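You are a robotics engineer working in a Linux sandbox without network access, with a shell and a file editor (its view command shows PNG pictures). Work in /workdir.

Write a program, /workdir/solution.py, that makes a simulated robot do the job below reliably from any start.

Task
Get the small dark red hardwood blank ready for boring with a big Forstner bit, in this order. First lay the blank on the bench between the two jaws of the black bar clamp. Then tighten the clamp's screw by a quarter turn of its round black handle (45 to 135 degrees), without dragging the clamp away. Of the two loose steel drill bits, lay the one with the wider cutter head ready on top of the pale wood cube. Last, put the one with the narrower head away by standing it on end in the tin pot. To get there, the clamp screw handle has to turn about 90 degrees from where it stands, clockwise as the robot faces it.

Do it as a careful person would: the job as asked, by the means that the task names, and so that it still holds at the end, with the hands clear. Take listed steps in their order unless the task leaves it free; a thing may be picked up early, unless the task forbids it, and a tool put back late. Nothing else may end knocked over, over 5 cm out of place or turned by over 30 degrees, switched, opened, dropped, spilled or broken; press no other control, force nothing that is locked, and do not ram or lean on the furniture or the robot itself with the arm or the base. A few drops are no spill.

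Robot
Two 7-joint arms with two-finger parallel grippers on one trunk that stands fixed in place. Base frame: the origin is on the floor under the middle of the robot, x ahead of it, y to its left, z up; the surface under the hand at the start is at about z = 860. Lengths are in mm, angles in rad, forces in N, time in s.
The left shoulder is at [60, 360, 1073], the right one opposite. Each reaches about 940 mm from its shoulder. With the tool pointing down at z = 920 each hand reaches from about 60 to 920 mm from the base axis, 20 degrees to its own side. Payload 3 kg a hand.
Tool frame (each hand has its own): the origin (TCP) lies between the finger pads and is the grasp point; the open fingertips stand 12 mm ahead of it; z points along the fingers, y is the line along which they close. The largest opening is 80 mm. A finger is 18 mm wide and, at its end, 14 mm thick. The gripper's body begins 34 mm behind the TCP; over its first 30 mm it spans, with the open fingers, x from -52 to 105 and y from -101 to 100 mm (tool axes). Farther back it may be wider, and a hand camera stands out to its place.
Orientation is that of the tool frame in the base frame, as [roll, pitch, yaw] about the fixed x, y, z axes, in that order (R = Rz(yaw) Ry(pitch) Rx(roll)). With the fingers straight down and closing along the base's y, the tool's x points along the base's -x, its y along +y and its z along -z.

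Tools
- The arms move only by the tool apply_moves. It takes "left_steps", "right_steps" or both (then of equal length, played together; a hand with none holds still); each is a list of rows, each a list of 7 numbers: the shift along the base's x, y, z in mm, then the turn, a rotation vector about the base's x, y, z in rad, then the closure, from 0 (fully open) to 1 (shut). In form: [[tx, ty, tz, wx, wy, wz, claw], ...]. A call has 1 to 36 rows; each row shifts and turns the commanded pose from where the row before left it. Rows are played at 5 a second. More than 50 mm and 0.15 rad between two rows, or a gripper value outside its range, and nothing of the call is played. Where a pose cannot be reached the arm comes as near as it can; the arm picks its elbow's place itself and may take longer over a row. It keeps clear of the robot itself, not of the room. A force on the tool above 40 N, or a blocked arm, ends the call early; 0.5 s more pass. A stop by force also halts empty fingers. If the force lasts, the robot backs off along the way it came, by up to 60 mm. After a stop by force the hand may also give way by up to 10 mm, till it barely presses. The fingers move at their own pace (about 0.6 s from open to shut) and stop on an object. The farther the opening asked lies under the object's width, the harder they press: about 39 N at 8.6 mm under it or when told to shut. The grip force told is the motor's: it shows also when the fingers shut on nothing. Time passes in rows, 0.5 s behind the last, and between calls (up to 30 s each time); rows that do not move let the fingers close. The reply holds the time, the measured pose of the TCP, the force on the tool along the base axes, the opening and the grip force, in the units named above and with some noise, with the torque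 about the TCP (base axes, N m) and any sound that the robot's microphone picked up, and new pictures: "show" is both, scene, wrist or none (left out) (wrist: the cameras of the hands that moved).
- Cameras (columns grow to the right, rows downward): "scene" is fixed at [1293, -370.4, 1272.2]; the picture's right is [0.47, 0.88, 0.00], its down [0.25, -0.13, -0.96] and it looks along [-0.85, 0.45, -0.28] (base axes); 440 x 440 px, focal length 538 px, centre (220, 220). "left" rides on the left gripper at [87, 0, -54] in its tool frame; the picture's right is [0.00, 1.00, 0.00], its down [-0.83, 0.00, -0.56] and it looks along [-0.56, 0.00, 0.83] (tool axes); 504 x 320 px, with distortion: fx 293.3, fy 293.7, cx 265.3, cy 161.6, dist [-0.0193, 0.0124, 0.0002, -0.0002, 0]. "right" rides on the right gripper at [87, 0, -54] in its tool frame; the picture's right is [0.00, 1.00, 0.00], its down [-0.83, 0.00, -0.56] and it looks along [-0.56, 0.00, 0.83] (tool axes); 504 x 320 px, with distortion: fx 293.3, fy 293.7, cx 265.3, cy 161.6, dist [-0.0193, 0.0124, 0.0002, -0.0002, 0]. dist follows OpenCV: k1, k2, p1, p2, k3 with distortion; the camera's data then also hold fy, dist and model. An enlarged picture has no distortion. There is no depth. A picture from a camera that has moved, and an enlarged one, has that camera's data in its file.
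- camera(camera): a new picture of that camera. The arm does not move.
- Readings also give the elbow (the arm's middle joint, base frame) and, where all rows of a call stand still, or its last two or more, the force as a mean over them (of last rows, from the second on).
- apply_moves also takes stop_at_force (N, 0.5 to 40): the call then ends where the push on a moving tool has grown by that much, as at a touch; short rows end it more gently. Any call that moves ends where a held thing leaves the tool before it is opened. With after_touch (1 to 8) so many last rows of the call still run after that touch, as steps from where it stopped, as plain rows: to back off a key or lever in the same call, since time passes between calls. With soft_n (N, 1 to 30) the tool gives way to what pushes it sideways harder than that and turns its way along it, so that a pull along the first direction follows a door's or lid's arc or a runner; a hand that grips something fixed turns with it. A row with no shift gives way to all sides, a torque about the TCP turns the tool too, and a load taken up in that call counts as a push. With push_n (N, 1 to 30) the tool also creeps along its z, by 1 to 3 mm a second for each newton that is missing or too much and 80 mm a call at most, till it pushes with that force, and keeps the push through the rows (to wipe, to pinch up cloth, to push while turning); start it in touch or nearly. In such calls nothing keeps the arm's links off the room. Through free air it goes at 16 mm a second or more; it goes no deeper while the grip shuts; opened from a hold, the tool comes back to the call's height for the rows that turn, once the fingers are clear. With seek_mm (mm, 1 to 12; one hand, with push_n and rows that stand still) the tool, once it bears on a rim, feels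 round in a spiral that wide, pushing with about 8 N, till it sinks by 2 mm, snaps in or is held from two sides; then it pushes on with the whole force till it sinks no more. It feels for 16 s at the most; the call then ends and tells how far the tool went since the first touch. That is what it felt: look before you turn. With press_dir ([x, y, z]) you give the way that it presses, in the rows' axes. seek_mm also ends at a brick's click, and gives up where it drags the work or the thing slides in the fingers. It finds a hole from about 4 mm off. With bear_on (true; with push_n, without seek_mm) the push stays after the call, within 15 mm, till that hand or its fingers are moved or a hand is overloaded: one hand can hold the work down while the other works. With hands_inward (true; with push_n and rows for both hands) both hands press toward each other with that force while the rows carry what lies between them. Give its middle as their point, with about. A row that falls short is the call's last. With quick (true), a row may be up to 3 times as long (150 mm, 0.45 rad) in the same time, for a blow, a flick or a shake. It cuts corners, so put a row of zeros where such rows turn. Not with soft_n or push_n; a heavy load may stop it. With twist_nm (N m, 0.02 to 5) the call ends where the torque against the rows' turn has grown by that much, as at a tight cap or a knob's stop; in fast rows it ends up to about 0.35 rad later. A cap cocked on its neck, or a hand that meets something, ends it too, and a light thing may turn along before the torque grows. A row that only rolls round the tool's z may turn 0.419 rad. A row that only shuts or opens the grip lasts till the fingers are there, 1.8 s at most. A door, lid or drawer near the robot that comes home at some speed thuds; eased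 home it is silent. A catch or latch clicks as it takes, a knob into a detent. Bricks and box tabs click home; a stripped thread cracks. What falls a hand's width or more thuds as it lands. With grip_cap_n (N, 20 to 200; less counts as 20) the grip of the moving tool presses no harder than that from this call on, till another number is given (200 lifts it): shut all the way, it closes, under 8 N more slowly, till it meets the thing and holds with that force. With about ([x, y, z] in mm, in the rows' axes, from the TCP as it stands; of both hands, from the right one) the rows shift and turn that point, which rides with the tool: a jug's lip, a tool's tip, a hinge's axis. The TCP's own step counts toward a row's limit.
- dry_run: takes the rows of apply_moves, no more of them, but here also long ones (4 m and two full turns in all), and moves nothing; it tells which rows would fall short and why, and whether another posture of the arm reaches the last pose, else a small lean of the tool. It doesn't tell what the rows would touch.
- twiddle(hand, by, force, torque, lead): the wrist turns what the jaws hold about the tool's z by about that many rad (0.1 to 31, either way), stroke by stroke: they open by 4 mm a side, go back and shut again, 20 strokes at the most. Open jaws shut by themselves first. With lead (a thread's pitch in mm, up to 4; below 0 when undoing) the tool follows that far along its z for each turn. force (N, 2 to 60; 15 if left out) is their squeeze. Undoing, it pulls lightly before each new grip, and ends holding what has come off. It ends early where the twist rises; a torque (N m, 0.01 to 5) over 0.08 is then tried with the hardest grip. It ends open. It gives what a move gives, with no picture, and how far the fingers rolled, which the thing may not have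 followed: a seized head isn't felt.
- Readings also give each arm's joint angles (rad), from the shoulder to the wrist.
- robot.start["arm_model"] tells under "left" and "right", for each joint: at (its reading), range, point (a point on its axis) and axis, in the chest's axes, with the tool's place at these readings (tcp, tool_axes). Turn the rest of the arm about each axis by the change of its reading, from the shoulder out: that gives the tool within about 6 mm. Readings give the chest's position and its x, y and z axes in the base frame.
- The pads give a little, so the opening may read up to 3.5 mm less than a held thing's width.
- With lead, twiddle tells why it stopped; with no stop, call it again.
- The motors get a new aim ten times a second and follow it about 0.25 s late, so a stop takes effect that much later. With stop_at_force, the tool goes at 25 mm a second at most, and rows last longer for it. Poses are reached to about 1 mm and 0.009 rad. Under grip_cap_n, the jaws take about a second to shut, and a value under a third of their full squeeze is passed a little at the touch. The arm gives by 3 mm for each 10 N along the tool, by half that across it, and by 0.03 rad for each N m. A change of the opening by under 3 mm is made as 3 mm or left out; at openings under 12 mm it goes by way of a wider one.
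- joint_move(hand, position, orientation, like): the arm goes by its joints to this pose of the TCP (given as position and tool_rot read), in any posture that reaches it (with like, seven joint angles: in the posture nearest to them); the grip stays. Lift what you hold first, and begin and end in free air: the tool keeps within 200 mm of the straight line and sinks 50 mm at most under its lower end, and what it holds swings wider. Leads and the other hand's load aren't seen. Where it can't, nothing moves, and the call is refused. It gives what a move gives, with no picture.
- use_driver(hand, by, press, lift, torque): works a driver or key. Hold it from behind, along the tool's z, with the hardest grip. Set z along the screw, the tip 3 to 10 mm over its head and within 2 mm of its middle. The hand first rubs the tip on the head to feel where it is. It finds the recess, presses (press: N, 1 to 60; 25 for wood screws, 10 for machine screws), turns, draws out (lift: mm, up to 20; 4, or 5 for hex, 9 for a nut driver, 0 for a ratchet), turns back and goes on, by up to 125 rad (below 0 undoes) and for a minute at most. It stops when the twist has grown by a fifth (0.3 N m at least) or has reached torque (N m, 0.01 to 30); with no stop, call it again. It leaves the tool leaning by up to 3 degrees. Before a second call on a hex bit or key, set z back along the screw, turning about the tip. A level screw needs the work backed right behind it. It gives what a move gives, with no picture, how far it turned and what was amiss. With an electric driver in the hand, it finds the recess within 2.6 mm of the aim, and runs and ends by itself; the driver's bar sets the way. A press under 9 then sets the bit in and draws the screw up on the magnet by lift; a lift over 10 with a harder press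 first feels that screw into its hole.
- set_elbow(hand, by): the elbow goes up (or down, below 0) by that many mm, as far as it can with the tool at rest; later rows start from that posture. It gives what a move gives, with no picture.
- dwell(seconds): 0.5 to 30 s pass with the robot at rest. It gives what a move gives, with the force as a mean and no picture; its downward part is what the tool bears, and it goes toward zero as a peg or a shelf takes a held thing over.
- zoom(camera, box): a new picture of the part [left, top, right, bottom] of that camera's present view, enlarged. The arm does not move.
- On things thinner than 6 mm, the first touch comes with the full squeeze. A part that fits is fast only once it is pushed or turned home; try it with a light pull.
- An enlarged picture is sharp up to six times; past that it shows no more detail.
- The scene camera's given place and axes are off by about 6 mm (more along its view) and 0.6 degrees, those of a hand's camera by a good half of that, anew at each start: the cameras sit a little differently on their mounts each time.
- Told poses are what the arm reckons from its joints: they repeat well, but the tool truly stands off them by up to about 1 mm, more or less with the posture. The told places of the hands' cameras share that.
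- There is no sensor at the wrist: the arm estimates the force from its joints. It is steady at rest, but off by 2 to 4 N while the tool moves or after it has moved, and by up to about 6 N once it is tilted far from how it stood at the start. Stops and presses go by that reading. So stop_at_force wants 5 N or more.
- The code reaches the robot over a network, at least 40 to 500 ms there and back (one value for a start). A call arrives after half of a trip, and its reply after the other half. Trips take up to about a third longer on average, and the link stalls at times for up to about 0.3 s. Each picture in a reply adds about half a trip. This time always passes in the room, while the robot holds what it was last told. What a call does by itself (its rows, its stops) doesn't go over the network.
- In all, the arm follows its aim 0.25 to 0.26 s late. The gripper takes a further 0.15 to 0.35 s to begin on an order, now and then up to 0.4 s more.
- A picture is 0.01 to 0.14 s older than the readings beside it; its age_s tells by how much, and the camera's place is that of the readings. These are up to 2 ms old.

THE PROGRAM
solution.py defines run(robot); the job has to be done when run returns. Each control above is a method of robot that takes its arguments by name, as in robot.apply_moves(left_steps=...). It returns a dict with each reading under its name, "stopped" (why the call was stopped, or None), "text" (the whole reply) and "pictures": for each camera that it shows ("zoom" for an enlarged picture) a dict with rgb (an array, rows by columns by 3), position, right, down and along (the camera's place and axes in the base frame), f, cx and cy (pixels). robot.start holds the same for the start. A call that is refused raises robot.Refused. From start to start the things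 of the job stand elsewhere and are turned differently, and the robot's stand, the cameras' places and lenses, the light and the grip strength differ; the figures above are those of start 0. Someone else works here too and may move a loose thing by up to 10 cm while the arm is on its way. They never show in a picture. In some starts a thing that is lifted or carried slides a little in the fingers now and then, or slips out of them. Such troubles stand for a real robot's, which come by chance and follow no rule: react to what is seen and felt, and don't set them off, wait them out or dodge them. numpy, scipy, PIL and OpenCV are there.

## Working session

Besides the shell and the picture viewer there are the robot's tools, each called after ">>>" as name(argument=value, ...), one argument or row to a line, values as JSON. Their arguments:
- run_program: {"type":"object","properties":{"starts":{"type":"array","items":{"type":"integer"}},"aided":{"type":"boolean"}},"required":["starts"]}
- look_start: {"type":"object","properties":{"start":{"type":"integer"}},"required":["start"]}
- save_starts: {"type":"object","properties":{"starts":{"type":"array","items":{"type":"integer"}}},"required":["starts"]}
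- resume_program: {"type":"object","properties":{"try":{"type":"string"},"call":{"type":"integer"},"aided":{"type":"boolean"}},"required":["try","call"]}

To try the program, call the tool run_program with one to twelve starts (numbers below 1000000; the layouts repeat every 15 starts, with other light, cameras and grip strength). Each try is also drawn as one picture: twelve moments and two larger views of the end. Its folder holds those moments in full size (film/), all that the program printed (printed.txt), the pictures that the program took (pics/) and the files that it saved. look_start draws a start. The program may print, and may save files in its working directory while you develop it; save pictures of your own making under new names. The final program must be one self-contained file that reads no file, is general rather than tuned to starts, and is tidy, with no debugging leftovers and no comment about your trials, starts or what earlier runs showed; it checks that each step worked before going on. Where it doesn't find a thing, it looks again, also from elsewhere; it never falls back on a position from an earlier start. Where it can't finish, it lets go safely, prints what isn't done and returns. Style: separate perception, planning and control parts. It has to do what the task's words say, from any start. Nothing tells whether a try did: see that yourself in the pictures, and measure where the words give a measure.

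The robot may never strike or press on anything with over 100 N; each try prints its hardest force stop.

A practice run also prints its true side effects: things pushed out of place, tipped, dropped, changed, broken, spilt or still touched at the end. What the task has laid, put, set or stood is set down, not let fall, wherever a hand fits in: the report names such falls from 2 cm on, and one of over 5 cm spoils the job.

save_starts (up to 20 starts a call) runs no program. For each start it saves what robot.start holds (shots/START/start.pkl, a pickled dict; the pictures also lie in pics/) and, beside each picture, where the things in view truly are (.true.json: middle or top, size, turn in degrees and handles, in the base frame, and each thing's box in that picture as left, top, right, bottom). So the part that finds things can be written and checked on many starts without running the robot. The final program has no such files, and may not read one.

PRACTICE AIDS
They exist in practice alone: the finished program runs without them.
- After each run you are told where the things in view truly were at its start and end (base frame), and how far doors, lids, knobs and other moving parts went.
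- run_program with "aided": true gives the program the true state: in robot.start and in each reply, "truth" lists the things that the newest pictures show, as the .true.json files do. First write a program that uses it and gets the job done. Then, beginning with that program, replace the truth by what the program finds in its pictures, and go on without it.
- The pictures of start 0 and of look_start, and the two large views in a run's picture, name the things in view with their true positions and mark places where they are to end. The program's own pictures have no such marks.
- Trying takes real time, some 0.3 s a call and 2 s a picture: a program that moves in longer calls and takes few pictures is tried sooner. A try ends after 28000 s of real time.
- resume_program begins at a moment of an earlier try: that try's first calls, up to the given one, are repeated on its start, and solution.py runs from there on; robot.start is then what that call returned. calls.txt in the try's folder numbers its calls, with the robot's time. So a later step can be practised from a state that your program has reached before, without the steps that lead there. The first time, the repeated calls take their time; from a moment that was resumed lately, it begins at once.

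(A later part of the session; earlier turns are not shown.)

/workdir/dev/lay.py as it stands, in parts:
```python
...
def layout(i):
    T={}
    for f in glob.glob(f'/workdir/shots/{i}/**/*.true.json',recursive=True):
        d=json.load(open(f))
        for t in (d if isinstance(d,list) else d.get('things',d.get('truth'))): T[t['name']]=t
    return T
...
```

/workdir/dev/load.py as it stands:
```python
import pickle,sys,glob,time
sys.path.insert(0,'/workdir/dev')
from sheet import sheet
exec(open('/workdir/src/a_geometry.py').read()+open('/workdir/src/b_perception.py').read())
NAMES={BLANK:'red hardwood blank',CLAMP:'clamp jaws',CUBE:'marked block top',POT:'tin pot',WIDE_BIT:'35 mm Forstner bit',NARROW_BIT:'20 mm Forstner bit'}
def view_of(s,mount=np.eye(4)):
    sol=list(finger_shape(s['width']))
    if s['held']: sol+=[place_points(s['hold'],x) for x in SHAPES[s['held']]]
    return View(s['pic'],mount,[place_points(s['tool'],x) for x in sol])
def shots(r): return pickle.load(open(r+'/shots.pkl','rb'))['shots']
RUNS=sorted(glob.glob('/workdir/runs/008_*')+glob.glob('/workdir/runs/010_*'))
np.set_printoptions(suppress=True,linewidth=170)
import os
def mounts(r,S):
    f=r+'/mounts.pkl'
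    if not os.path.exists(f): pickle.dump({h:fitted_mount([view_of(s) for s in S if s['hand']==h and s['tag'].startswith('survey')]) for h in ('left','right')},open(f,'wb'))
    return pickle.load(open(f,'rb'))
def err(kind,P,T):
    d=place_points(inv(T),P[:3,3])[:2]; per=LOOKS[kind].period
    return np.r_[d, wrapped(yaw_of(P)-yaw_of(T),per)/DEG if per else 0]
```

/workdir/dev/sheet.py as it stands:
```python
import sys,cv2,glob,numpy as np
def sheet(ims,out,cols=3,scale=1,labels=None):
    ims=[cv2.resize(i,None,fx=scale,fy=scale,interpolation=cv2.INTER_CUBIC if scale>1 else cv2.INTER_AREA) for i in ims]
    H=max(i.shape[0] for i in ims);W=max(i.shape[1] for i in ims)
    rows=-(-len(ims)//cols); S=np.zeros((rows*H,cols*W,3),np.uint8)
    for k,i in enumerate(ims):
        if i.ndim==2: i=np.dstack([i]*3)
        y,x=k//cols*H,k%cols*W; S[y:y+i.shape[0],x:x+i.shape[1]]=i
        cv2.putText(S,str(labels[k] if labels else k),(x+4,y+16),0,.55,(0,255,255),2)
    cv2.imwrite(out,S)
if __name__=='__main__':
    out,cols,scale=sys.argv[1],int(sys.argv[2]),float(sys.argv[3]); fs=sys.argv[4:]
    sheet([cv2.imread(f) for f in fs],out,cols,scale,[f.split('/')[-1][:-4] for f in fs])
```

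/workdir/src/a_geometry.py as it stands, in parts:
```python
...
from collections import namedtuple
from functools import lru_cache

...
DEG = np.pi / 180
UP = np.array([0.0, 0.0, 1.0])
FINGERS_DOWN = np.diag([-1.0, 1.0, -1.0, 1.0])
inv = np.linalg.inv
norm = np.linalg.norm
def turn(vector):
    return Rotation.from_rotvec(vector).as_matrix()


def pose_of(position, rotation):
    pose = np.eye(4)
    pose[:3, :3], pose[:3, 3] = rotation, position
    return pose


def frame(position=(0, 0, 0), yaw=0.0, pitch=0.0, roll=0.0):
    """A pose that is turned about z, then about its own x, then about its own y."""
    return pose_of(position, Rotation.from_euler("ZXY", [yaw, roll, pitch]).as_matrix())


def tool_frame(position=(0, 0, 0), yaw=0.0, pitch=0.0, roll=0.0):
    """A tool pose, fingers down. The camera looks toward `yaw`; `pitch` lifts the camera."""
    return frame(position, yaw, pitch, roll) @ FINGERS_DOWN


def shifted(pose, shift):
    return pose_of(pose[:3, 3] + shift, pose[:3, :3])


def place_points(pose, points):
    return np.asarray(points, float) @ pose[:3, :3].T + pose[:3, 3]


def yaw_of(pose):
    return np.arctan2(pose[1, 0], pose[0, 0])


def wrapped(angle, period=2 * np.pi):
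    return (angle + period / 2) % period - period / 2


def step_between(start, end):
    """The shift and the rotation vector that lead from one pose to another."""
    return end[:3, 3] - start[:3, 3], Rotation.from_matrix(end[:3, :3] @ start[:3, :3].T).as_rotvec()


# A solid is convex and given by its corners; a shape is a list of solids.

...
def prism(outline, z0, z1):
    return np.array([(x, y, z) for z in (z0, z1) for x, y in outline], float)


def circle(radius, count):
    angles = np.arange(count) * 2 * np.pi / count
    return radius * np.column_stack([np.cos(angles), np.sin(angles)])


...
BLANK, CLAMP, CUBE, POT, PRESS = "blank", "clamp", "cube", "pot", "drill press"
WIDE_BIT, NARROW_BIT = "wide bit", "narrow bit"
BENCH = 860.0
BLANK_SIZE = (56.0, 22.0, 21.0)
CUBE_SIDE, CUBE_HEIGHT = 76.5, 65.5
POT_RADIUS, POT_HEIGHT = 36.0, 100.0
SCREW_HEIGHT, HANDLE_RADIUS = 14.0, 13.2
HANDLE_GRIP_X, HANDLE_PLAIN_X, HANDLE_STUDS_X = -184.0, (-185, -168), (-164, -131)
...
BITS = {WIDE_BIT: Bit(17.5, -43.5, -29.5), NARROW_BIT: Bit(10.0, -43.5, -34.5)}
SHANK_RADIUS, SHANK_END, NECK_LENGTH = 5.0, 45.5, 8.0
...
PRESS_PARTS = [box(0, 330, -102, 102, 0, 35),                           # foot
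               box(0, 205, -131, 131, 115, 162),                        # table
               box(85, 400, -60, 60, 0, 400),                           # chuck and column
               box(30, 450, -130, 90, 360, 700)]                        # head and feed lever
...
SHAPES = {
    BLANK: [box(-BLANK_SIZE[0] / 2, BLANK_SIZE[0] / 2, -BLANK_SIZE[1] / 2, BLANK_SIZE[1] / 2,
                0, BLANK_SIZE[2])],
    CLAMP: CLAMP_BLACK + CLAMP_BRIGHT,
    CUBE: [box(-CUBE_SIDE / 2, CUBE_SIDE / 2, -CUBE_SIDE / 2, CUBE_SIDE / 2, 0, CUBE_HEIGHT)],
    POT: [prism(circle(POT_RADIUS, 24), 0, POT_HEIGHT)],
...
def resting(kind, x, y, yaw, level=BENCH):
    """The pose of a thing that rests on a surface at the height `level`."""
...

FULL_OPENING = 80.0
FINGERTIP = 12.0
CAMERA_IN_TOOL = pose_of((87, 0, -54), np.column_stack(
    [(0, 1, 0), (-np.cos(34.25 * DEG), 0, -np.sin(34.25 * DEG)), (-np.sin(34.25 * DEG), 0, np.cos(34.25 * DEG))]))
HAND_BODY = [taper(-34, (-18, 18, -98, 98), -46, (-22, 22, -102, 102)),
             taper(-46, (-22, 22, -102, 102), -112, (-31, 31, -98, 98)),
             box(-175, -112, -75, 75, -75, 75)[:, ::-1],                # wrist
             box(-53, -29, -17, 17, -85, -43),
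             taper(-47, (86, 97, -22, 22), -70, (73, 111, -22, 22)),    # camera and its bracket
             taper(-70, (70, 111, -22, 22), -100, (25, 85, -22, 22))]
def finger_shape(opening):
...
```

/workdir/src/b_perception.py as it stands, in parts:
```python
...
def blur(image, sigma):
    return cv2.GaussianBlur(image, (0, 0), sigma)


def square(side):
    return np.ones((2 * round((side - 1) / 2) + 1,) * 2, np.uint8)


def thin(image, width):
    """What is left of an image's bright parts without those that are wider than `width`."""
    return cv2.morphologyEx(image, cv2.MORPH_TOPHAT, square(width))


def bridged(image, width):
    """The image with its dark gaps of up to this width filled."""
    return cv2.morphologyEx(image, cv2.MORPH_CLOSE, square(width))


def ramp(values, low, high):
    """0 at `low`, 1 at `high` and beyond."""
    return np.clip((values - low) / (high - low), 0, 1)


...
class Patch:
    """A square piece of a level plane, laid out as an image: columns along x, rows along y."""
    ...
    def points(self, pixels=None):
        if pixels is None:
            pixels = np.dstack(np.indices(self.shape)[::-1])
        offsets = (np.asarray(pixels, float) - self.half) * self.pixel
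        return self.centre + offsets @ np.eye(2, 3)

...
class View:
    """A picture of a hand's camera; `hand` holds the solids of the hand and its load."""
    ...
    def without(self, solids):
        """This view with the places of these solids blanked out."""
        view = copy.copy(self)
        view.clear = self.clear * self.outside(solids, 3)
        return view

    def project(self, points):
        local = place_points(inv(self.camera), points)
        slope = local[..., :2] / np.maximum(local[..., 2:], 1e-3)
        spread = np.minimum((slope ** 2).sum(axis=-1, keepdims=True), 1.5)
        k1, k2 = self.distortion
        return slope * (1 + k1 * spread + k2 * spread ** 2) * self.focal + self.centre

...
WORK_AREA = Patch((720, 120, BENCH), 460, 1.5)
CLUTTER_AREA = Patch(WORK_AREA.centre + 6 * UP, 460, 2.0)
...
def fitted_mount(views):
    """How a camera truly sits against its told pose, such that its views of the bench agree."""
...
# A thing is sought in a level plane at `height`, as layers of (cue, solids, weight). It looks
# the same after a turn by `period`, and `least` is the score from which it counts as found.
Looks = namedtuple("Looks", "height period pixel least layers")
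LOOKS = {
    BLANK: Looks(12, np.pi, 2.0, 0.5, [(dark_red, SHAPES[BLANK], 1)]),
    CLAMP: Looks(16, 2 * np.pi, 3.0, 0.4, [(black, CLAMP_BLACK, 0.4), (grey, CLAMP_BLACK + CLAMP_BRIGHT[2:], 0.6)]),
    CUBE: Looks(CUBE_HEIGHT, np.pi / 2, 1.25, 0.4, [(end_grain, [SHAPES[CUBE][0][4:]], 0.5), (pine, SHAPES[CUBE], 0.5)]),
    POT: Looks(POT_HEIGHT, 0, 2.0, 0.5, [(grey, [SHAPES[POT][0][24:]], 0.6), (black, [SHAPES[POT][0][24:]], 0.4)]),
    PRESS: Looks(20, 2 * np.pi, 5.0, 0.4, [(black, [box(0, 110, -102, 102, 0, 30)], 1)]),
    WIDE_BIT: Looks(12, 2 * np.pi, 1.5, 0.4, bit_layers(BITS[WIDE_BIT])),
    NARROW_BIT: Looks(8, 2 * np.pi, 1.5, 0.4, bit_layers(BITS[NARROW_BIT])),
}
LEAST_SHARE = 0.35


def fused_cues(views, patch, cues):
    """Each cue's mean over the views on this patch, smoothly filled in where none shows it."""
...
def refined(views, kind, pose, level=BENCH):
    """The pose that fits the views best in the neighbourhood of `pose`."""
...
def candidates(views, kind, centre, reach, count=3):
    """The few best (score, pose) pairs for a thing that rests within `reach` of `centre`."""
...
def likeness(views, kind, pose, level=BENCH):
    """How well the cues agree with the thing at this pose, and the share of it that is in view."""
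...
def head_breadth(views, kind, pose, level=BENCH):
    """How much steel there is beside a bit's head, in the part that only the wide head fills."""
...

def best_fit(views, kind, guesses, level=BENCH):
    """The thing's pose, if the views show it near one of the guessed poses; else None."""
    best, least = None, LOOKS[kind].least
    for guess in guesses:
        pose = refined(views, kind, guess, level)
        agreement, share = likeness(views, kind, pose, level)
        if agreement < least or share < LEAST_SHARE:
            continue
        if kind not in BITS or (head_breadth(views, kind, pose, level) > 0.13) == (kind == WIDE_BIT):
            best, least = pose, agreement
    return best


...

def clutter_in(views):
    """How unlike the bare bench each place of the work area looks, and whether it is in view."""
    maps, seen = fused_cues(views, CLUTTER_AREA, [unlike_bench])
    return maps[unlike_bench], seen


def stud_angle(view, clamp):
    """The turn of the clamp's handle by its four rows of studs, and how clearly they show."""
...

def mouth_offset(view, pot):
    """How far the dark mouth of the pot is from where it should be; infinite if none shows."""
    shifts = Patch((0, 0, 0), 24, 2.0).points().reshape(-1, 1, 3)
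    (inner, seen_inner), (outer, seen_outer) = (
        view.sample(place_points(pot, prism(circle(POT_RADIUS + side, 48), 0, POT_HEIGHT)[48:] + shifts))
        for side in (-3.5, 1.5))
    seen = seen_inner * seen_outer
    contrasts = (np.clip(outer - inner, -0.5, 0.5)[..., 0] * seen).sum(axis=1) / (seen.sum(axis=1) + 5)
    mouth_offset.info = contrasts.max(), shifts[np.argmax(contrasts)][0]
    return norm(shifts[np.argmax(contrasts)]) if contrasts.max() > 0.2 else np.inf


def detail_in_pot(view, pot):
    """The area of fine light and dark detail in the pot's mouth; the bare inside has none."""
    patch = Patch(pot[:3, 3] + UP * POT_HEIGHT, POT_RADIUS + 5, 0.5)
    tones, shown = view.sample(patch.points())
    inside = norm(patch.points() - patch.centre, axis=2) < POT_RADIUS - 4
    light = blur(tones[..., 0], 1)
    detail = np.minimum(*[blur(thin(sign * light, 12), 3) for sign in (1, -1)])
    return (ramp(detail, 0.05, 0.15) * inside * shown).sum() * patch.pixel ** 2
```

View /tmp/a.png

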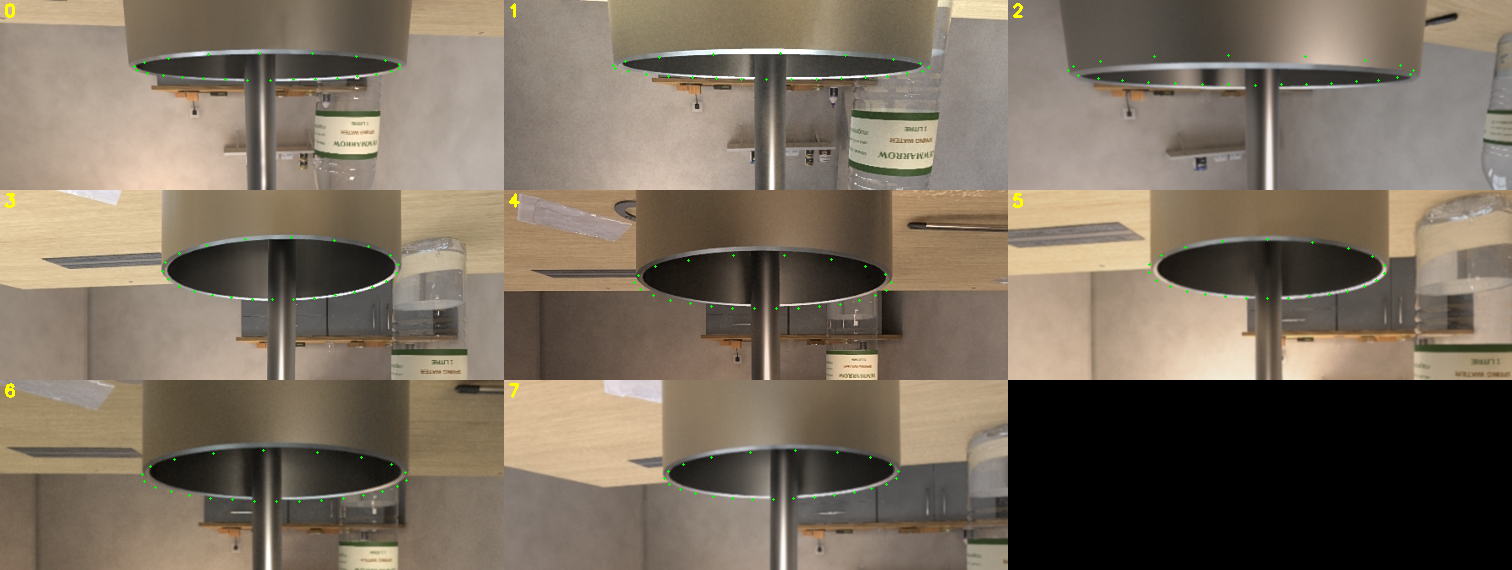

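```bash
cd /workdir; python3 - <<'E'
p='src/b_perception.py'; s=open(p).read()
old=s[s.index('def mouth_offset'):s.index('def detail_in_pot')]
new='''def rim_offset(view, pot):
    """How far the pot's rim, a thin bright line, is from where it should be; infinite if none shows."""
    lines = blur(ramp(thin(view.tones[..., 0], 9), 0.05, 0.3), 0.8) * view.clear
    shifts = np.array(list(itertools.product(range(-24, 25, 2), range(-24, 25, 2), np.arange(-3, 3.1, 0.5))))
    rim = place_points(pot, prism(circle(POT_RADIUS - 0.7, 48), 0, POT_HEIGHT)[48:])
    pixels = np.clip(view.project(rim + shifts[:, None]), -99, 9999).astype(np.float32)
    scores = cv2.remap(lines, pixels, None, cv2.INTER_LINEAR).mean(axis=1)
    rim_offset.info = scores.max(), shifts[np.argmax(scores)]
    return norm(shifts[np.argmax(scores)]) if scores.max() > 0.35 else np.inf


'''
s=s.replace(old,new)
s=s.replace('''def clutter_in(views):''','''def find_press(view):
    """The drill press by the front of its black foot; its table hides the rest of that."""
    guesses = [pose for _, pose in candidates([view], PRESS, WORK_AREA.centre, 460, 8)
               if pose[:3, 0] @ (pose[:3, 3] - view.camera[:3, 3]) > 0]
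    fits = []
    for guess in guesses:
        uncovered = [view.without([place_points(guess, PRESS_PARTS[1])])]
        pose = refined(uncovered, PRESS, guess)
        agreement, share = likeness(uncovered, PRESS, pose)
        print('   ',guess[:2,3],pose[:2,3].round(),round(yaw_of(pose)/DEG),round(agreement,2),round(share,2))
        if agreement > LOOKS[PRESS].least and share > LEAST_SHARE:
            fits.append((agreement, pose))
    return max(fits, key=lambda fit: fit[0])[1] if fits else None


def clutter_in(views):''')
open(p,'w').write(s)
E
cat > dev/t5.py <<'E'
exec(open('dev/load.py').read())
for r in RUNS:
    S=shots(r); M=mounts(r,S); V=lambda i: view_of(S[i],M[S[i]['hand']])
    P=refined([V(25)],POT,S[25]['things'][POT]); v=V(27); t=time.time(); rim_offset(v,P); t=time.time()-t; i1=rim_offset.info; f=[]
    for d in ((60,30,0),(-50,40,0),(0,-60,0),(-40,-50,0)): rim_offset(v,P@frame(d)); f.append(round(float(rim_offset.info[0]),2))
    print(r[-7:],'| mouth %.2f'%i1[0],i1[1],f,round(t,2))
S=shots('runs/011_start4')
for i in range(3):
    t=time.time(); print(i); find_press(view_of(S[i])); print(time.time()-t)
E
python3 dev/t5.py
```

```text
start11 | mouth 0.44 [-2.  0.  0.] [0.11, 0.42, 0.18, 0.24] 0.28
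_start4 | mouth 0.45 [ 0.   0.  -0.5] [0.34, 0.19, 0.22, 0.15] 0.13
_start7 | mouth 0.41 [0. 0. 1.] [0.18, 0.42, 0.13, 0.19] 0.09
start16 | mouth 0.37 [0. 0. 0.] [0.06, 0.1, 0.1, 0.15] 0.07
start17 | mouth 0.41 [ 0.   0.  -1.5] [0.19, 0.07, 0.08, 0.07] 0.07
start19 | mouth 0.37 [ 0.   0.  -0.5] [0.19, 0.06, 0.05, 0.05] 0.06
start21 | mouth 0.41 [ 0.   0.  -1.5] [0.21, 0.15, 0.08, 0.07] 0.05
start23 | mouth 0.48 [-2.   0.  -0.5] [0.12, 0.12, 0.06, 0.05] 0.07
0
    [685. 375.] [693. 384.] 90 0.83 0.41
    [585. 475.] [592. 485.] 0 0.83 0.35
    [690. 345.] [699. 375.] 95 0.58 0.11
    [515. 580.] [514. 559.] -3 0.15 0.45
    [355. 465.] [361. 478.] 178 0.62 0.38
1.3488988876342773
1
    [690. 435.] [685. 421.] 89 0.63 1.0
    [695. 375.] [686. 363.] 91 0.56 0.92
    [385. 560.] [406. 530.] -151 0.29 0.76
0.835874080657959
2
    [685. 520.] [682. 498.] 89 0.61 1.0
    [685. 375.] [683. 378.] 91 0.38 0.94
0.5835824012756348
```

```bash
cd /workdir; sed -i 's/\[box(0, 110, -102, 102, 0, 30)\]/PRESS_PARTS[:1]/' src/b_perception.py; cat > dev/t5.py <<'E'
exec(open('dev/load.py').read())
S=shots('runs/011_start4')
for i in range(3):
    t=time.time(); print(i); find_press(view_of(S[i])); print(time.time()-t)
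v=view_of(S[1]); p=Patch((690,400,880),300,2); m,seen=fused_cues([v],p,[black]); cv2.imwrite('/tmp/a.png',np.hstack([m[black],seen])*255)
E
python3 dev/t5.py
```

```text
0
    [685. 375.] [695. 383.] 91 0.82 0.14
    [685. 345.] [693. 353.] 91 0.35 0.12
    [715. 370.] [692. 384.] 89 0.82 0.16
    [585. 480.] [592. 487.] 0 0.84 0.13
    [655. 375.] [675. 383.] 88 0.78 0.15
    [320. 335.] [341. 323.] 87 0.78 0.05
    [685. 315.] [691. 336.] 90 0.36 0.06
7.78205132484436
1
    [680. 215.] [675. 215.] 89 0.0 0.09
    [690. 375.] [684. 393.] 90 0.66 0.26
    [710. 215.] [713. 222.] 90 0.0 0.08
5.215401649475098
2
    [680. 300.] [670. 312.] 82 0.45 0.11
    [685. 370.] [680. 377.] 90 0.57 0.4
    [710. 300.] [713. 278.] 97 0.43 0.11
    [685. 340.] [679. 370.] 89 0.54 0.28
    [650. 305.] [655. 305.] 73 0.42 0.11
    [715. 365.] [700. 377.] 91 0.53 0.37
    [685. 400.] [680. 397.] 90 0.57 0.5
7.218741416931152[ WARN:0@21.210] global loadsave.cpp:1063 imwrite_ Unsupported depth image for selected encoder is fallbacked to CV_8U.
```

View /tmp/a.png

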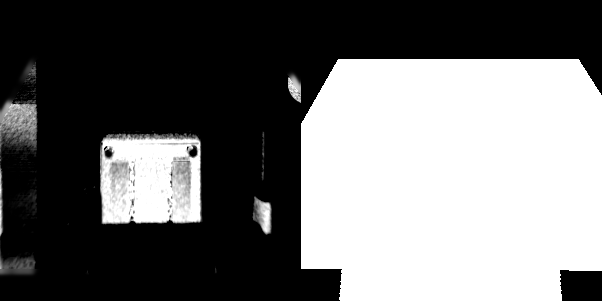

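```bash
cd /workdir; python3 - <<'E'
p='src/b_perception.py'; s=open(p).read()
old=s[s.index('def find_press'):s.index('def clutter_in')]
new='''def find_press(view):
    """The drill press by its foot: a black rectangle of the right width that faces the camera."""
    _, width, height = np.ptp(PRESS_PARTS[0], axis=0)
    patch = Patch(WORK_AREA.centre + UP * (height - 5), 560, 2.0)
    maps, seen = fused_cues([view], patch, [black])
    blobs = cv2.morphologyEx(bridged(np.uint8(maps[black] * seen > 0.4), 7), cv2.MORPH_OPEN, square(15))
    best, least = None, 25.0
    for contour in cv2.findContours(blobs, cv2.RETR_EXTERNAL, cv2.CHAIN_APPROX_SIMPLE)[0]:
        rectangle = cv2.minAreaRect(contour)
        corners = patch.points(cv2.boxPoints(rectangle))
        middles = (corners + np.roll(corners, 1, axis=0)) / 2
        front = np.argmin(middles @ view.camera[:3, 2])
        misfit = abs(norm(corners[front] - corners[front - 1]) - width)
        if misfit < least and cv2.contourArea(contour) > 0.75 * np.prod(rectangle[1]):
            inward = middles[front - 2] - middles[front]
            best, least = resting(PRESS, *middles[front, :2], np.arctan2(inward[1], inward[0])), misfit
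    return best


'''
s=s.replace(old,new)
import re
s=re.sub(r'    PRESS: Looks.*\n','',s)
s=s.replace("    rim_offset.info = scores.max(), shifts[np.argmax(scores)]\n","").replace("scores.max() > 0.35","scores.max() > 0.22")
open(p,'w').write(s)
E
cat > dev/t5.py <<'E'
exec(open('dev/load.py').read())
S=shots('runs/011_start4')
for i in range(3):
    t=time.time(); P=find_press(view_of(S[i])); print(P if P is None else (P[:2,3].round(),yaw_of(P)/DEG),time.time()-t)
E
python3 dev/t5.py
cat > dev/t7.py <<'E'
# false positives: search each kind with the true one blanked out and all others masked
exec(open('dev/load.py').read())
import collections
res=collections.defaultdict(list)
for r in RUNS[int(sys.argv[1])::2]:
    S=shots(r); M=mounts(r,S); V=[view_of(s,M[s['hand']]) for s in S[:6]]; T=S[5]['things']
    sol=lambda ks:[place_points(T[k],x) for k in ks for x in SHAPES[k]]
    order=[CLAMP,CUBE,POT,BLANK,WIDE_BIT,NARROW_BIT]
    for n,k in enumerate(order):
        vs=[v.without(sol(order[:n])) for v in V]; t=time.time(); out=[]
        for sc,P in candidates(vs,k,WORK_AREA.centre,400):
            Q=refined(vs,k,P); a,sh=likeness(vs,k,Q); e=norm(err(k,Q,T[k])[:2]); 
            out.append('%s%.2f/%.2f/%.1f'%('*' if e<6 else '',sc,a,sh)+('/%.2f'%head_breadth(vs,k,Q) if k in BITS else ''))
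        print(r[-7:],k.ljust(10),*out,'%.0fs'%(time.time()-t),flush=True)
E
(python3 dev/t7.py 0 > /tmp/o0 & python3 dev/t7.py 1 > /tmp/o1; wait; cat /tmp/o0 /tmp/o1 | sort -k2,2 -s)
```

```text
None 0.5172004699707031
(array([690., 362.]), np.float64(89.99999999999999)) 0.4250681400299072
(array([689., 360.]), np.float64(89.99999999999999)) 0.3988668918609619
start11 blank      *0.57/0.99/1.0 *0.22/0.99/1.0 *0.22/0.99/1.0 1s
_start7 blank      *0.60/0.99/1.0 *0.22/0.99/1.0 *0.21/0.99/1.0 1s
start17 blank      *0.58/0.99/1.0 *0.22/0.99/1.0 *0.20/0.98/1.0 1s
start21 blank      *0.57/0.98/1.0 *0.25/0.98/1.0 *0.21/0.97/1.0 1s
_start4 blank      *0.65/0.98/1.0 *0.27/0.98/1.0 *0.25/0.98/1.0 1s
start16 blank      *0.57/0.99/1.0 *0.21/0.99/1.0 *0.21/0.99/1.0 1s
start19 blank      *0.67/0.98/1.0 *0.29/0.98/1.0 *0.25/0.97/1.0 1s
start23 blank      *0.61/0.99/1.0 *0.22/0.99/1.0 *0.22/0.99/1.0 1s
start11 clamp      *0.65/0.88/1.0 *0.27/0.88/1.0 *0.27/0.88/1.0 7s
_start7 clamp      *0.62/0.88/1.0 *0.28/0.87/1.0 *0.26/0.86/1.0 8s
start17 clamp      *0.65/0.87/1.0 *0.29/0.87/1.0 *0.27/0.84/1.0 7s
start21 clamp      *0.65/0.86/1.0 *0.28/0.85/1.0 0.28/0.41/0.9 5s
_start4 clamp      *0.61/0.88/1.0 *0.27/0.87/1.0 *0.27/0.88/1.0 8s
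start16 clamp      *0.63/0.87/1.0 *0.28/0.87/1.0 *0.26/0.84/1.0 8s
start19 clamp      *0.63/0.87/1.0 *0.27/0.86/1.0 *0.26/0.87/1.0 7s
start23 clamp      *0.68/0.88/1.0 *0.29/0.87/1.0 *0.27/0.77/1.0 7s
start11 cube       *0.42/0.86/1.0 0.20/0.33/0.9 0.19/0.29/0.9 6s
_start7 cube       *0.47/0.88/1.0 *0.27/0.87/1.0 0.23/0.39/1.0 4s
start17 cube       *0.47/0.92/1.0 0.27/0.23/1.0 0.23/0.35/1.0 3s
start21 cube       *0.43/0.86/1.0 *0.21/0.87/1.0 0.19/0.06/0.9 4s
_start4 cube       *0.38/0.84/1.0 0.26/0.39/1.0 0.24/0.21/1.0 4s
start16 cube       *0.41/0.87/1.0 0.27/0.51/1.0 0.24/0.58/1.0 5s
start19 cube       *0.32/0.79/1.0 0.26/0.41/1.0 0.25/0.54/1.0 4s
start23 cube       *0.44/0.83/1.0 0.26/0.49/1.0 0.23/0.60/1.0 4s
start11 narrow bit *0.44/0.89/1.0/0.01 0.28/0.00/1.0/0.05 0.28/0.00/1.0/0.00 6s
_start7 narrow bit *0.38/0.91/1.0/0.01 0.31/0.00/1.0/0.09 0.30/0.00/1.0/0.01 6s
start17 narrow bit *0.40/0.90/1.0/0.02 0.33/0.08/1.0/0.24 0.31/0.24/1.0/0.18 4s
start21 narrow bit *0.45/0.88/1.0/0.02 0.40/0.09/0.7/0.00 0.38/0.35/0.2/0.01 7s
_start4 narrow bit *0.38/0.89/1.0/0.00 0.29/0.00/0.6/0.05 0.28/0.00/1.0/0.06 5s
start16 narrow bit *0.40/0.90/1.0/0.00 0.31/0.09/1.0/0.23 0.29/0.24/1.0/0.18 6s
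start19 narrow bit *0.41/0.91/1.0/0.00 0.34/0.03/1.0/0.69 0.34/0.10/1.0/0.79 4s
start23 narrow bit *0.39/0.92/1.0/0.01 0.30/0.39/0.7/0.23 0.27/0.00/1.0/0.00 6s
start11 pot        *0.54/0.91/1.0 0.25/0.51/0.8 0.20/0.54/1.0 0s
_start7 pot        *0.40/0.85/1.0 0.26/0.48/0.9 0.23/0.53/0.9 1s
start17 pot        *0.41/0.88/0.8 0.17/0.00/0.8 0.15/0.29/0.9 0s
start21 pot        *0.35/0.87/0.7 0.17/0.52/0.7 0.16/0.52/0.7 0s
_start4 pot        *0.42/0.86/1.0 0.22/0.44/0.9 0.19/0.53/1.0 0s
start16 pot        *0.51/0.87/1.0 0.22/0.39/0.7 0.21/0.51/1.0 1s
start19 pot        *0.43/0.87/1.0 0.27/0.34/0.9 0.18/0.41/1.0 0s
start23 pot        *0.46/0.89/1.0 0.26/0.49/1.0 0.22/0.59/1.0 1s
start11 wide bit   *0.43/0.82/1.0/0.41 0.27/0.28/0.8/0.11 0.26/0.72/1.0/0.03 4s
_start7 wide bit   *0.35/0.86/1.0/0.47 0.25/0.75/1.0/0.02 0.20/0.00/1.0/0.43 6s
start17 wide bit   *0.38/0.83/1.0/0.49 0.28/0.73/1.0/0.04 0.23/0.14/1.0/0.32 4s
start21 wide bit   *0.43/0.83/1.0/0.44 0.31/0.74/1.0/0.04 0.23/0.00/1.0/0.39 5s
_start4 wide bit   *0.35/0.83/1.0/0.43 0.30/0.00/1.0/0.53 0.30/0.00/0.4/0.45 5s
start16 wide bit   *0.37/0.84/1.0/0.50 0.25/0.74/1.0/0.02 0.21/0.28/0.8/0.15 5s
start19 wide bit   *0.38/0.87/1.0/0.39 0.25/0.72/1.0/0.01 0.24/0.26/1.0/0.62 3s
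start23 wide bit   *0.35/0.86/1.0/0.37 0.26/0.00/0.9/0.30 0.26/0.00/0.2/0.18 6s
```

```bash
cd /workdir; python3 - <<'E'
p='src/b_perception.py'; s=open(p).read()
old=s[s.index('def best_fit'):s.index('def find_press')]
new='''def rated(views, kind, guess, level):
    """The best pose near a guess, and by how much it passes the least likeness."""
    pose = refined(views, kind, guess, level)
    agreement, share = likeness(views, kind, pose, level)
    other_bit = kind in BITS and (head_breadth(views, kind, pose, level) > 0.13) != (kind == WIDE_BIT)
    return (-1.0 if other_bit or share < LEAST_SHARE else agreement - LOOKS[kind].least), pose


def find(views, kind, centre, reach, expected=None):
    """The pose of a thing that rests within `reach` of the point `centre`, or None.

    It takes less evidence to find a thing at its `expected` pose than anywhere else.
    """
    fits = []
    if expected is not None:
        margin, pose = rated(views, kind, expected, centre[2])
        if margin > SURE:
            return pose
        if margin > 0 and norm((pose - expected)[:2, 3]) < 12:
            fits.append((margin, pose))
    found = list(candidates(views, kind, centre, reach))
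    elsewhere = [rated(views, kind, pose, centre[2]) for score, pose in found if score > found[0][0] / 2]
    fits += [fit for fit in elsewhere if fit[0] > SURE]
    return max(fits, key=lambda fit: fit[0])[1] if fits else None


'''
s=s.replace(old,new)
s=s.replace("Looks(12, np.pi, 2.0, 0.5,","Looks(12, np.pi, 2.0, 0.55,").replace("Looks(16, 2 * np.pi, 3.0, 0.4,","Looks(16, 2 * np.pi, 3.0, 0.45,").replace("1.25, 0.4,","1.25, 0.47,").replace("2 * np.pi, 1.5, 0.4,","2 * np.pi, 1.5, 0.38,")
s=s.replace("LEAST_SHARE = 0.35\n","LEAST_SHARE = 0.35      # of a thing has to be in view\nSURE = 0.17             # above the least likeness, a find counts wherever it is\n")
s=s.replace("`least` is the score from which","`least` is the likeness from which")
s=s.replace('''    _, width, height = np.ptp(PRESS_PARTS[0], axis=0)
    patch = Patch(WORK_AREA.centre + UP * (height - 5), 560, 2.0)
''','''    width = np.ptp(PRESS_PARTS[0][:, 1])
    patch = Patch(WORK_AREA.centre + 12 * UP, 560, 2.0)
''').replace("best, least = None, 25.0","best, least = None, 30.0")
open(p,'w').write(s)
p='src/a_geometry.py'; s=open(p).read()
s=s.replace('''FULL_OPENING = 80.0''','''def solids_of(kind, pose):
    return [place_points(pose, solid) for solid in SHAPES[kind]]


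FULL_OPENING = 80.0''')
s=s.replace('''# A solid is convex''','''def distance(first, second):
    """How far apart two poses are across the bench."""
    return norm((first - second)[:2, 3])


def strides(start, end, length, angle):
    """Equal steps (shift, rotation vector) from one pose to another, none over `length` or `angle`."""
    shift, rotation = step_between(start, end)
    count = int(np.ceil(max(norm(shift) / length, norm(rotation) / angle) - 0.01))
    return [np.r_[shift, rotation] / count for _ in range(count)]


# A solid is convex''')
open(p,'w').write(s)
p='src/b_perception.py'; s=open(p).read()
s=s.replace("norm((pose - expected)[:2, 3])","distance(pose, expected)")
open(p,'w').write(s)
E
cat > src/c_planning.py <<'E'


# ======================================================================================
# Planning
# ======================================================================================

SIDE = {"left": 1, "right": -1}
ARM_LENGTH = 719.0              # from the shoulder to the wrist, stretched
ROLL_MIDDLE, ROLL_RANGE = -0.785, 2.86      # of the last joint
REST_POSTURE = [0.0, -0.9, 0.0, 2.49, 0.0, 1.55, 0.0]
CRUISE = POT_HEIGHT + 14        # above this nothing loose stands on the bench
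CLUTTER_HEIGHT = 17.0           # of pens and such; only the fingers go below it
LEAST_GAP, TIP_GAP = 3.0, 2.0   # kept from the things, and by the fingertips from the bench
LET_GO = 9.0                    # how much wider than a thing the fingers open to release it
STROKE = 11.5 * DEG             # the hand rolls by this much to either side on the handle
HANDLE_OPENING = 36.0

Grasp = namedtuple("Grasp", "pose width opening cost")      # pose: in the thing's frame
Load = namedtuple("Load", "kind hold width")                # hold: its pose in the tool's frame
Way = namedtuple("Way", "cost poses joints")                # joints: the posture at its end
Plan = namedtuple("Plan", "cost arm grasp place")
by_cost = itemgetter(0)


def workable(options):
    """Those of the (cost, ...) tuples that can be done, best first."""
    return sorted((option for option in options if np.isfinite(option[0])), key=by_cost)


def crowding(gap):
    return np.inf if gap < LEAST_GAP else max(0, 16 - gap) / 3


def surface_points(solids, spacing):
    """Points all over the faces of six-sided solids."""
    clouds = []
    for solid in solids:
        corners = solid.reshape(2, 2, 2, 3)
        lengths = [norm(np.diff(corners, axis=axis), axis=-1).max() for axis in range(3)]
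        ramps = [np.linspace(0, 1, int(np.ceil(length / spacing)) + 1) for length in lengths]
        cloud = np.einsum("ai,bj,ck,ijkd->abcd", *[np.column_stack([1 - t, t]) for t in ramps], corners)
        on_face = np.ones(cloud.shape[:3], bool)
        on_face[1:-1, 1:-1, 1:-1] = False
        clouds.append(cloud[on_face])
    return np.vstack(clouds)


@lru_cache(maxsize=None)
def finger_points(opening):
    return surface_points(finger_shape(opening), 5.0)


BODY_POINTS = surface_points(HAND_BODY, 12.0)
ROUGH_HAND = surface_points(HAND_BODY + finger_shape(FULL_OPENING), 45.0)
FACES = {kind: [np.unique(ConvexHull(solid).equations.round(4), axis=0) for solid in shape]
         for kind, shape in SHAPES.items()}
HEIGHT = {kind: np.vstack(shape)[:, 2].max() for kind, shape in SHAPES.items()}


def lowest(pose, points):
    return (points @ pose[2, :3]).min() + pose[2, 3]


def hover(tool, load=None):
    """This pose, raised until the hand and its load clear everything loose."""
    points = np.vstack([BODY_POINTS, finger_points(FULL_OPENING / 2), *(solids_of(*load[:2]) if load else ())])
    return shifted(tool, UP * max(0, BENCH + CRUISE - lowest(tool, points)))


def aimed(tool, point, away, aside=0.0):
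    """The tool turned as given and put where its camera has `point` that far ahead."""
    return shifted(tool, point - place_points(tool @ CAMERA_IN_TOOL, (aside, 0, away)))


class Arm:
    """An arm's kinematics, from the robot's description of itself, and its present state."""

    def __init__(self, side, start):
        model = start["arm_model"][side]
        chest = pose_of(start["chest position"], np.transpose(start["chest axes"]))
        self.side, self.sign = side, SIDE[side]
        self.described_at, self.limits = np.array(model["at"]), np.transpose(model["range"])
        self.axes = model["axis"] / norm(model["axis"], axis=1, keepdims=True) @ chest[:3, :3].T
        self.pivots = place_points(chest, model["point"])
        self.tool = chest @ pose_of(model["tcp"], np.transpose(model["tool_axes"]))
        self.shoulder, elbow, wrist = self.pivots[[0, 3, 4]]
        forearm = self.axes[4] * np.sign(self.axes[4] @ (elbow - wrist))
        balls = [(3, elbow + across * self.axes[3], 65) for across in (-55, 55)]
        balls += [(4, wrist + along * forearm, 60) for along in range(0, 351, 50)]
        balls += [(4, wrist + along * forearm - 75 * self.sign * self.axes[5], 45) for along in range(0, 201, 50)]
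        self.ball_links, self.ball_centres, self.ball_radii = map(np.array, zip(*balls))
        self.note(start)

    def note(self, reply):
        rotation = Rotation.from_euler("xyz", reply[f"{self.side}_tool_rot"]).as_matrix()
        self.pose = pose_of(reply[f"{self.side}_position"], rotation)
        self.joints = np.array(reply[f"{self.side}_joint angles"])

    def links(self, joints):
        """How each link has moved from the posture in which the arm is described."""
        rotations = turn(self.axes * (joints - self.described_at)[:, None])
        moves = [pose_of(pivot - rotation @ pivot, rotation) for rotation, pivot in zip(rotations, self.pivots)]
        return np.array(list(itertools.accumulate(moves, np.matmul)))

    def toward(self, joints, goal):
        """The nearest posture that brings the tool to a goal close by, and how far off it was."""
        links = self.links(joints)
        tool = links[-1] @ self.tool
        axes = np.einsum("nij,nj->ni", links[:, :3, :3], self.axes)
        pivots = np.einsum("nij,nj->ni", links[:, :3, :3], self.pivots) + links[:, :3, 3]
        jacobian = np.hstack([np.cross(axes, tool[:3, 3] - pivots) / 1000, axes]).T
        shift, rotation = step_between(tool, goal)
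        change = jacobian.T @ np.linalg.solve(jacobian @ jacobian.T + 4e-4 * np.eye(6), np.r_[shift / 1000, rotation])
        return np.clip(joints + change, *self.limits), norm(shift) + 200 * norm(rotation)

    def postures(self, joints, poses):
        """The postures in which the arm follows these tool poses, or None if it falls short."""
        track = [joints]
        for start, end in zip(poses, poses[1:]):
            for step in strides(start, end, 25, 0.08):
                start = pose_of(start[:3, 3] + step[:3], turn(step[3:]) @ start[:3, :3])
                track.append(self.toward(track[-1], start)[0])
            for _ in range(12):
                track[-1], miss = self.toward(track[-1], end)
                if miss < 5:
                    break
            else:
                return None
        return np.array(track)

    def bulk(self, joints):
        """The centres of the balls that enclose the elbow and the forearm, and the tool's pose."""
        links = self.links(joints)
        centres = np.einsum("nij,nj->ni", links[self.ball_links, :3, :3], self.ball_centres)
        return centres + links[self.ball_links, :3, 3], links[-1] @ self.tool

    def swing_and_yaw(self, pose):
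        """Split the tool's turn into its lean and a yaw, counted the way the last joint goes."""
        axis = np.cross(-UP, pose[:3, 2])
        swing = axis * np.arccos(np.clip(-pose[2, 2], -1, 1)) / max(norm(axis), 1e-9)
        yaw = yaw_of(turn(-swing) @ pose[:3, :3] @ FINGERS_DOWN[:3, :3])
        outward = pose[:3, 3] - self.shoulder
        middle = np.arctan2(outward[1], outward[0]) + self.sign * ROLL_MIDDLE
        roll = wrapped(yaw - middle)
        return swing, middle + roll, roll

    def strain(self, pose):
        """A quick cost for being near the arm's limits; infinite where the pose is out of reach."""
        flange = pose[:3, 3] - 207 * pose[:3, 2]
        inward = self.shoulder - flange
        inward -= pose[:3, 2] * (inward @ pose[:3, 2])
        spare_reach = ARM_LENGTH - norm(flange + 88 * inward / norm(inward) - self.shoulder)
        spare_roll = ROLL_RANGE - abs(self.swing_and_yaw(pose)[2])
        if spare_reach < -4 or spare_roll < 0:
            return np.inf
        return max(0, 40 - spare_reach) / 20 + 4 * max(0, 0.5 - spare_roll) - spare_reach / 2000

    def route(self, start, end, load):
        """Poses that lead up from `start`, across above the things, and to `end`."""
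        first, last = hover(start, load), hover(end, load)
        (swing0, yaw0, _), (swing1, yaw1, _) = self.swing_and_yaw(first), self.swing_and_yaw(last)
        count = 1 + int((abs(yaw1 - yaw0) + norm(swing1 - swing0)) / 0.4)
        across = [hover(pose_of(first[:3, 3] + t * (last - first)[:3, 3],
                                turn(swing0 + t * (swing1 - swing0))
                                @ tool_frame(yaw=yaw0 + t * (yaw1 - yaw0))[:3, :3]), load)
                  for t in np.arange(1, count) / count]
        return [first, *across, last, end]

    def park_pose(self):
        return tool_frame((340, 390 * self.sign, 1200))

    def lookouts(self):
        """Tool poses from which the camera sees the work area, each turned differently."""
        sights = [(0, 15, 560, 35 + 75 * self.sign, 440),
                  (-90 * self.sign, 12, 650, 35 + 35 * self.sign, 330),
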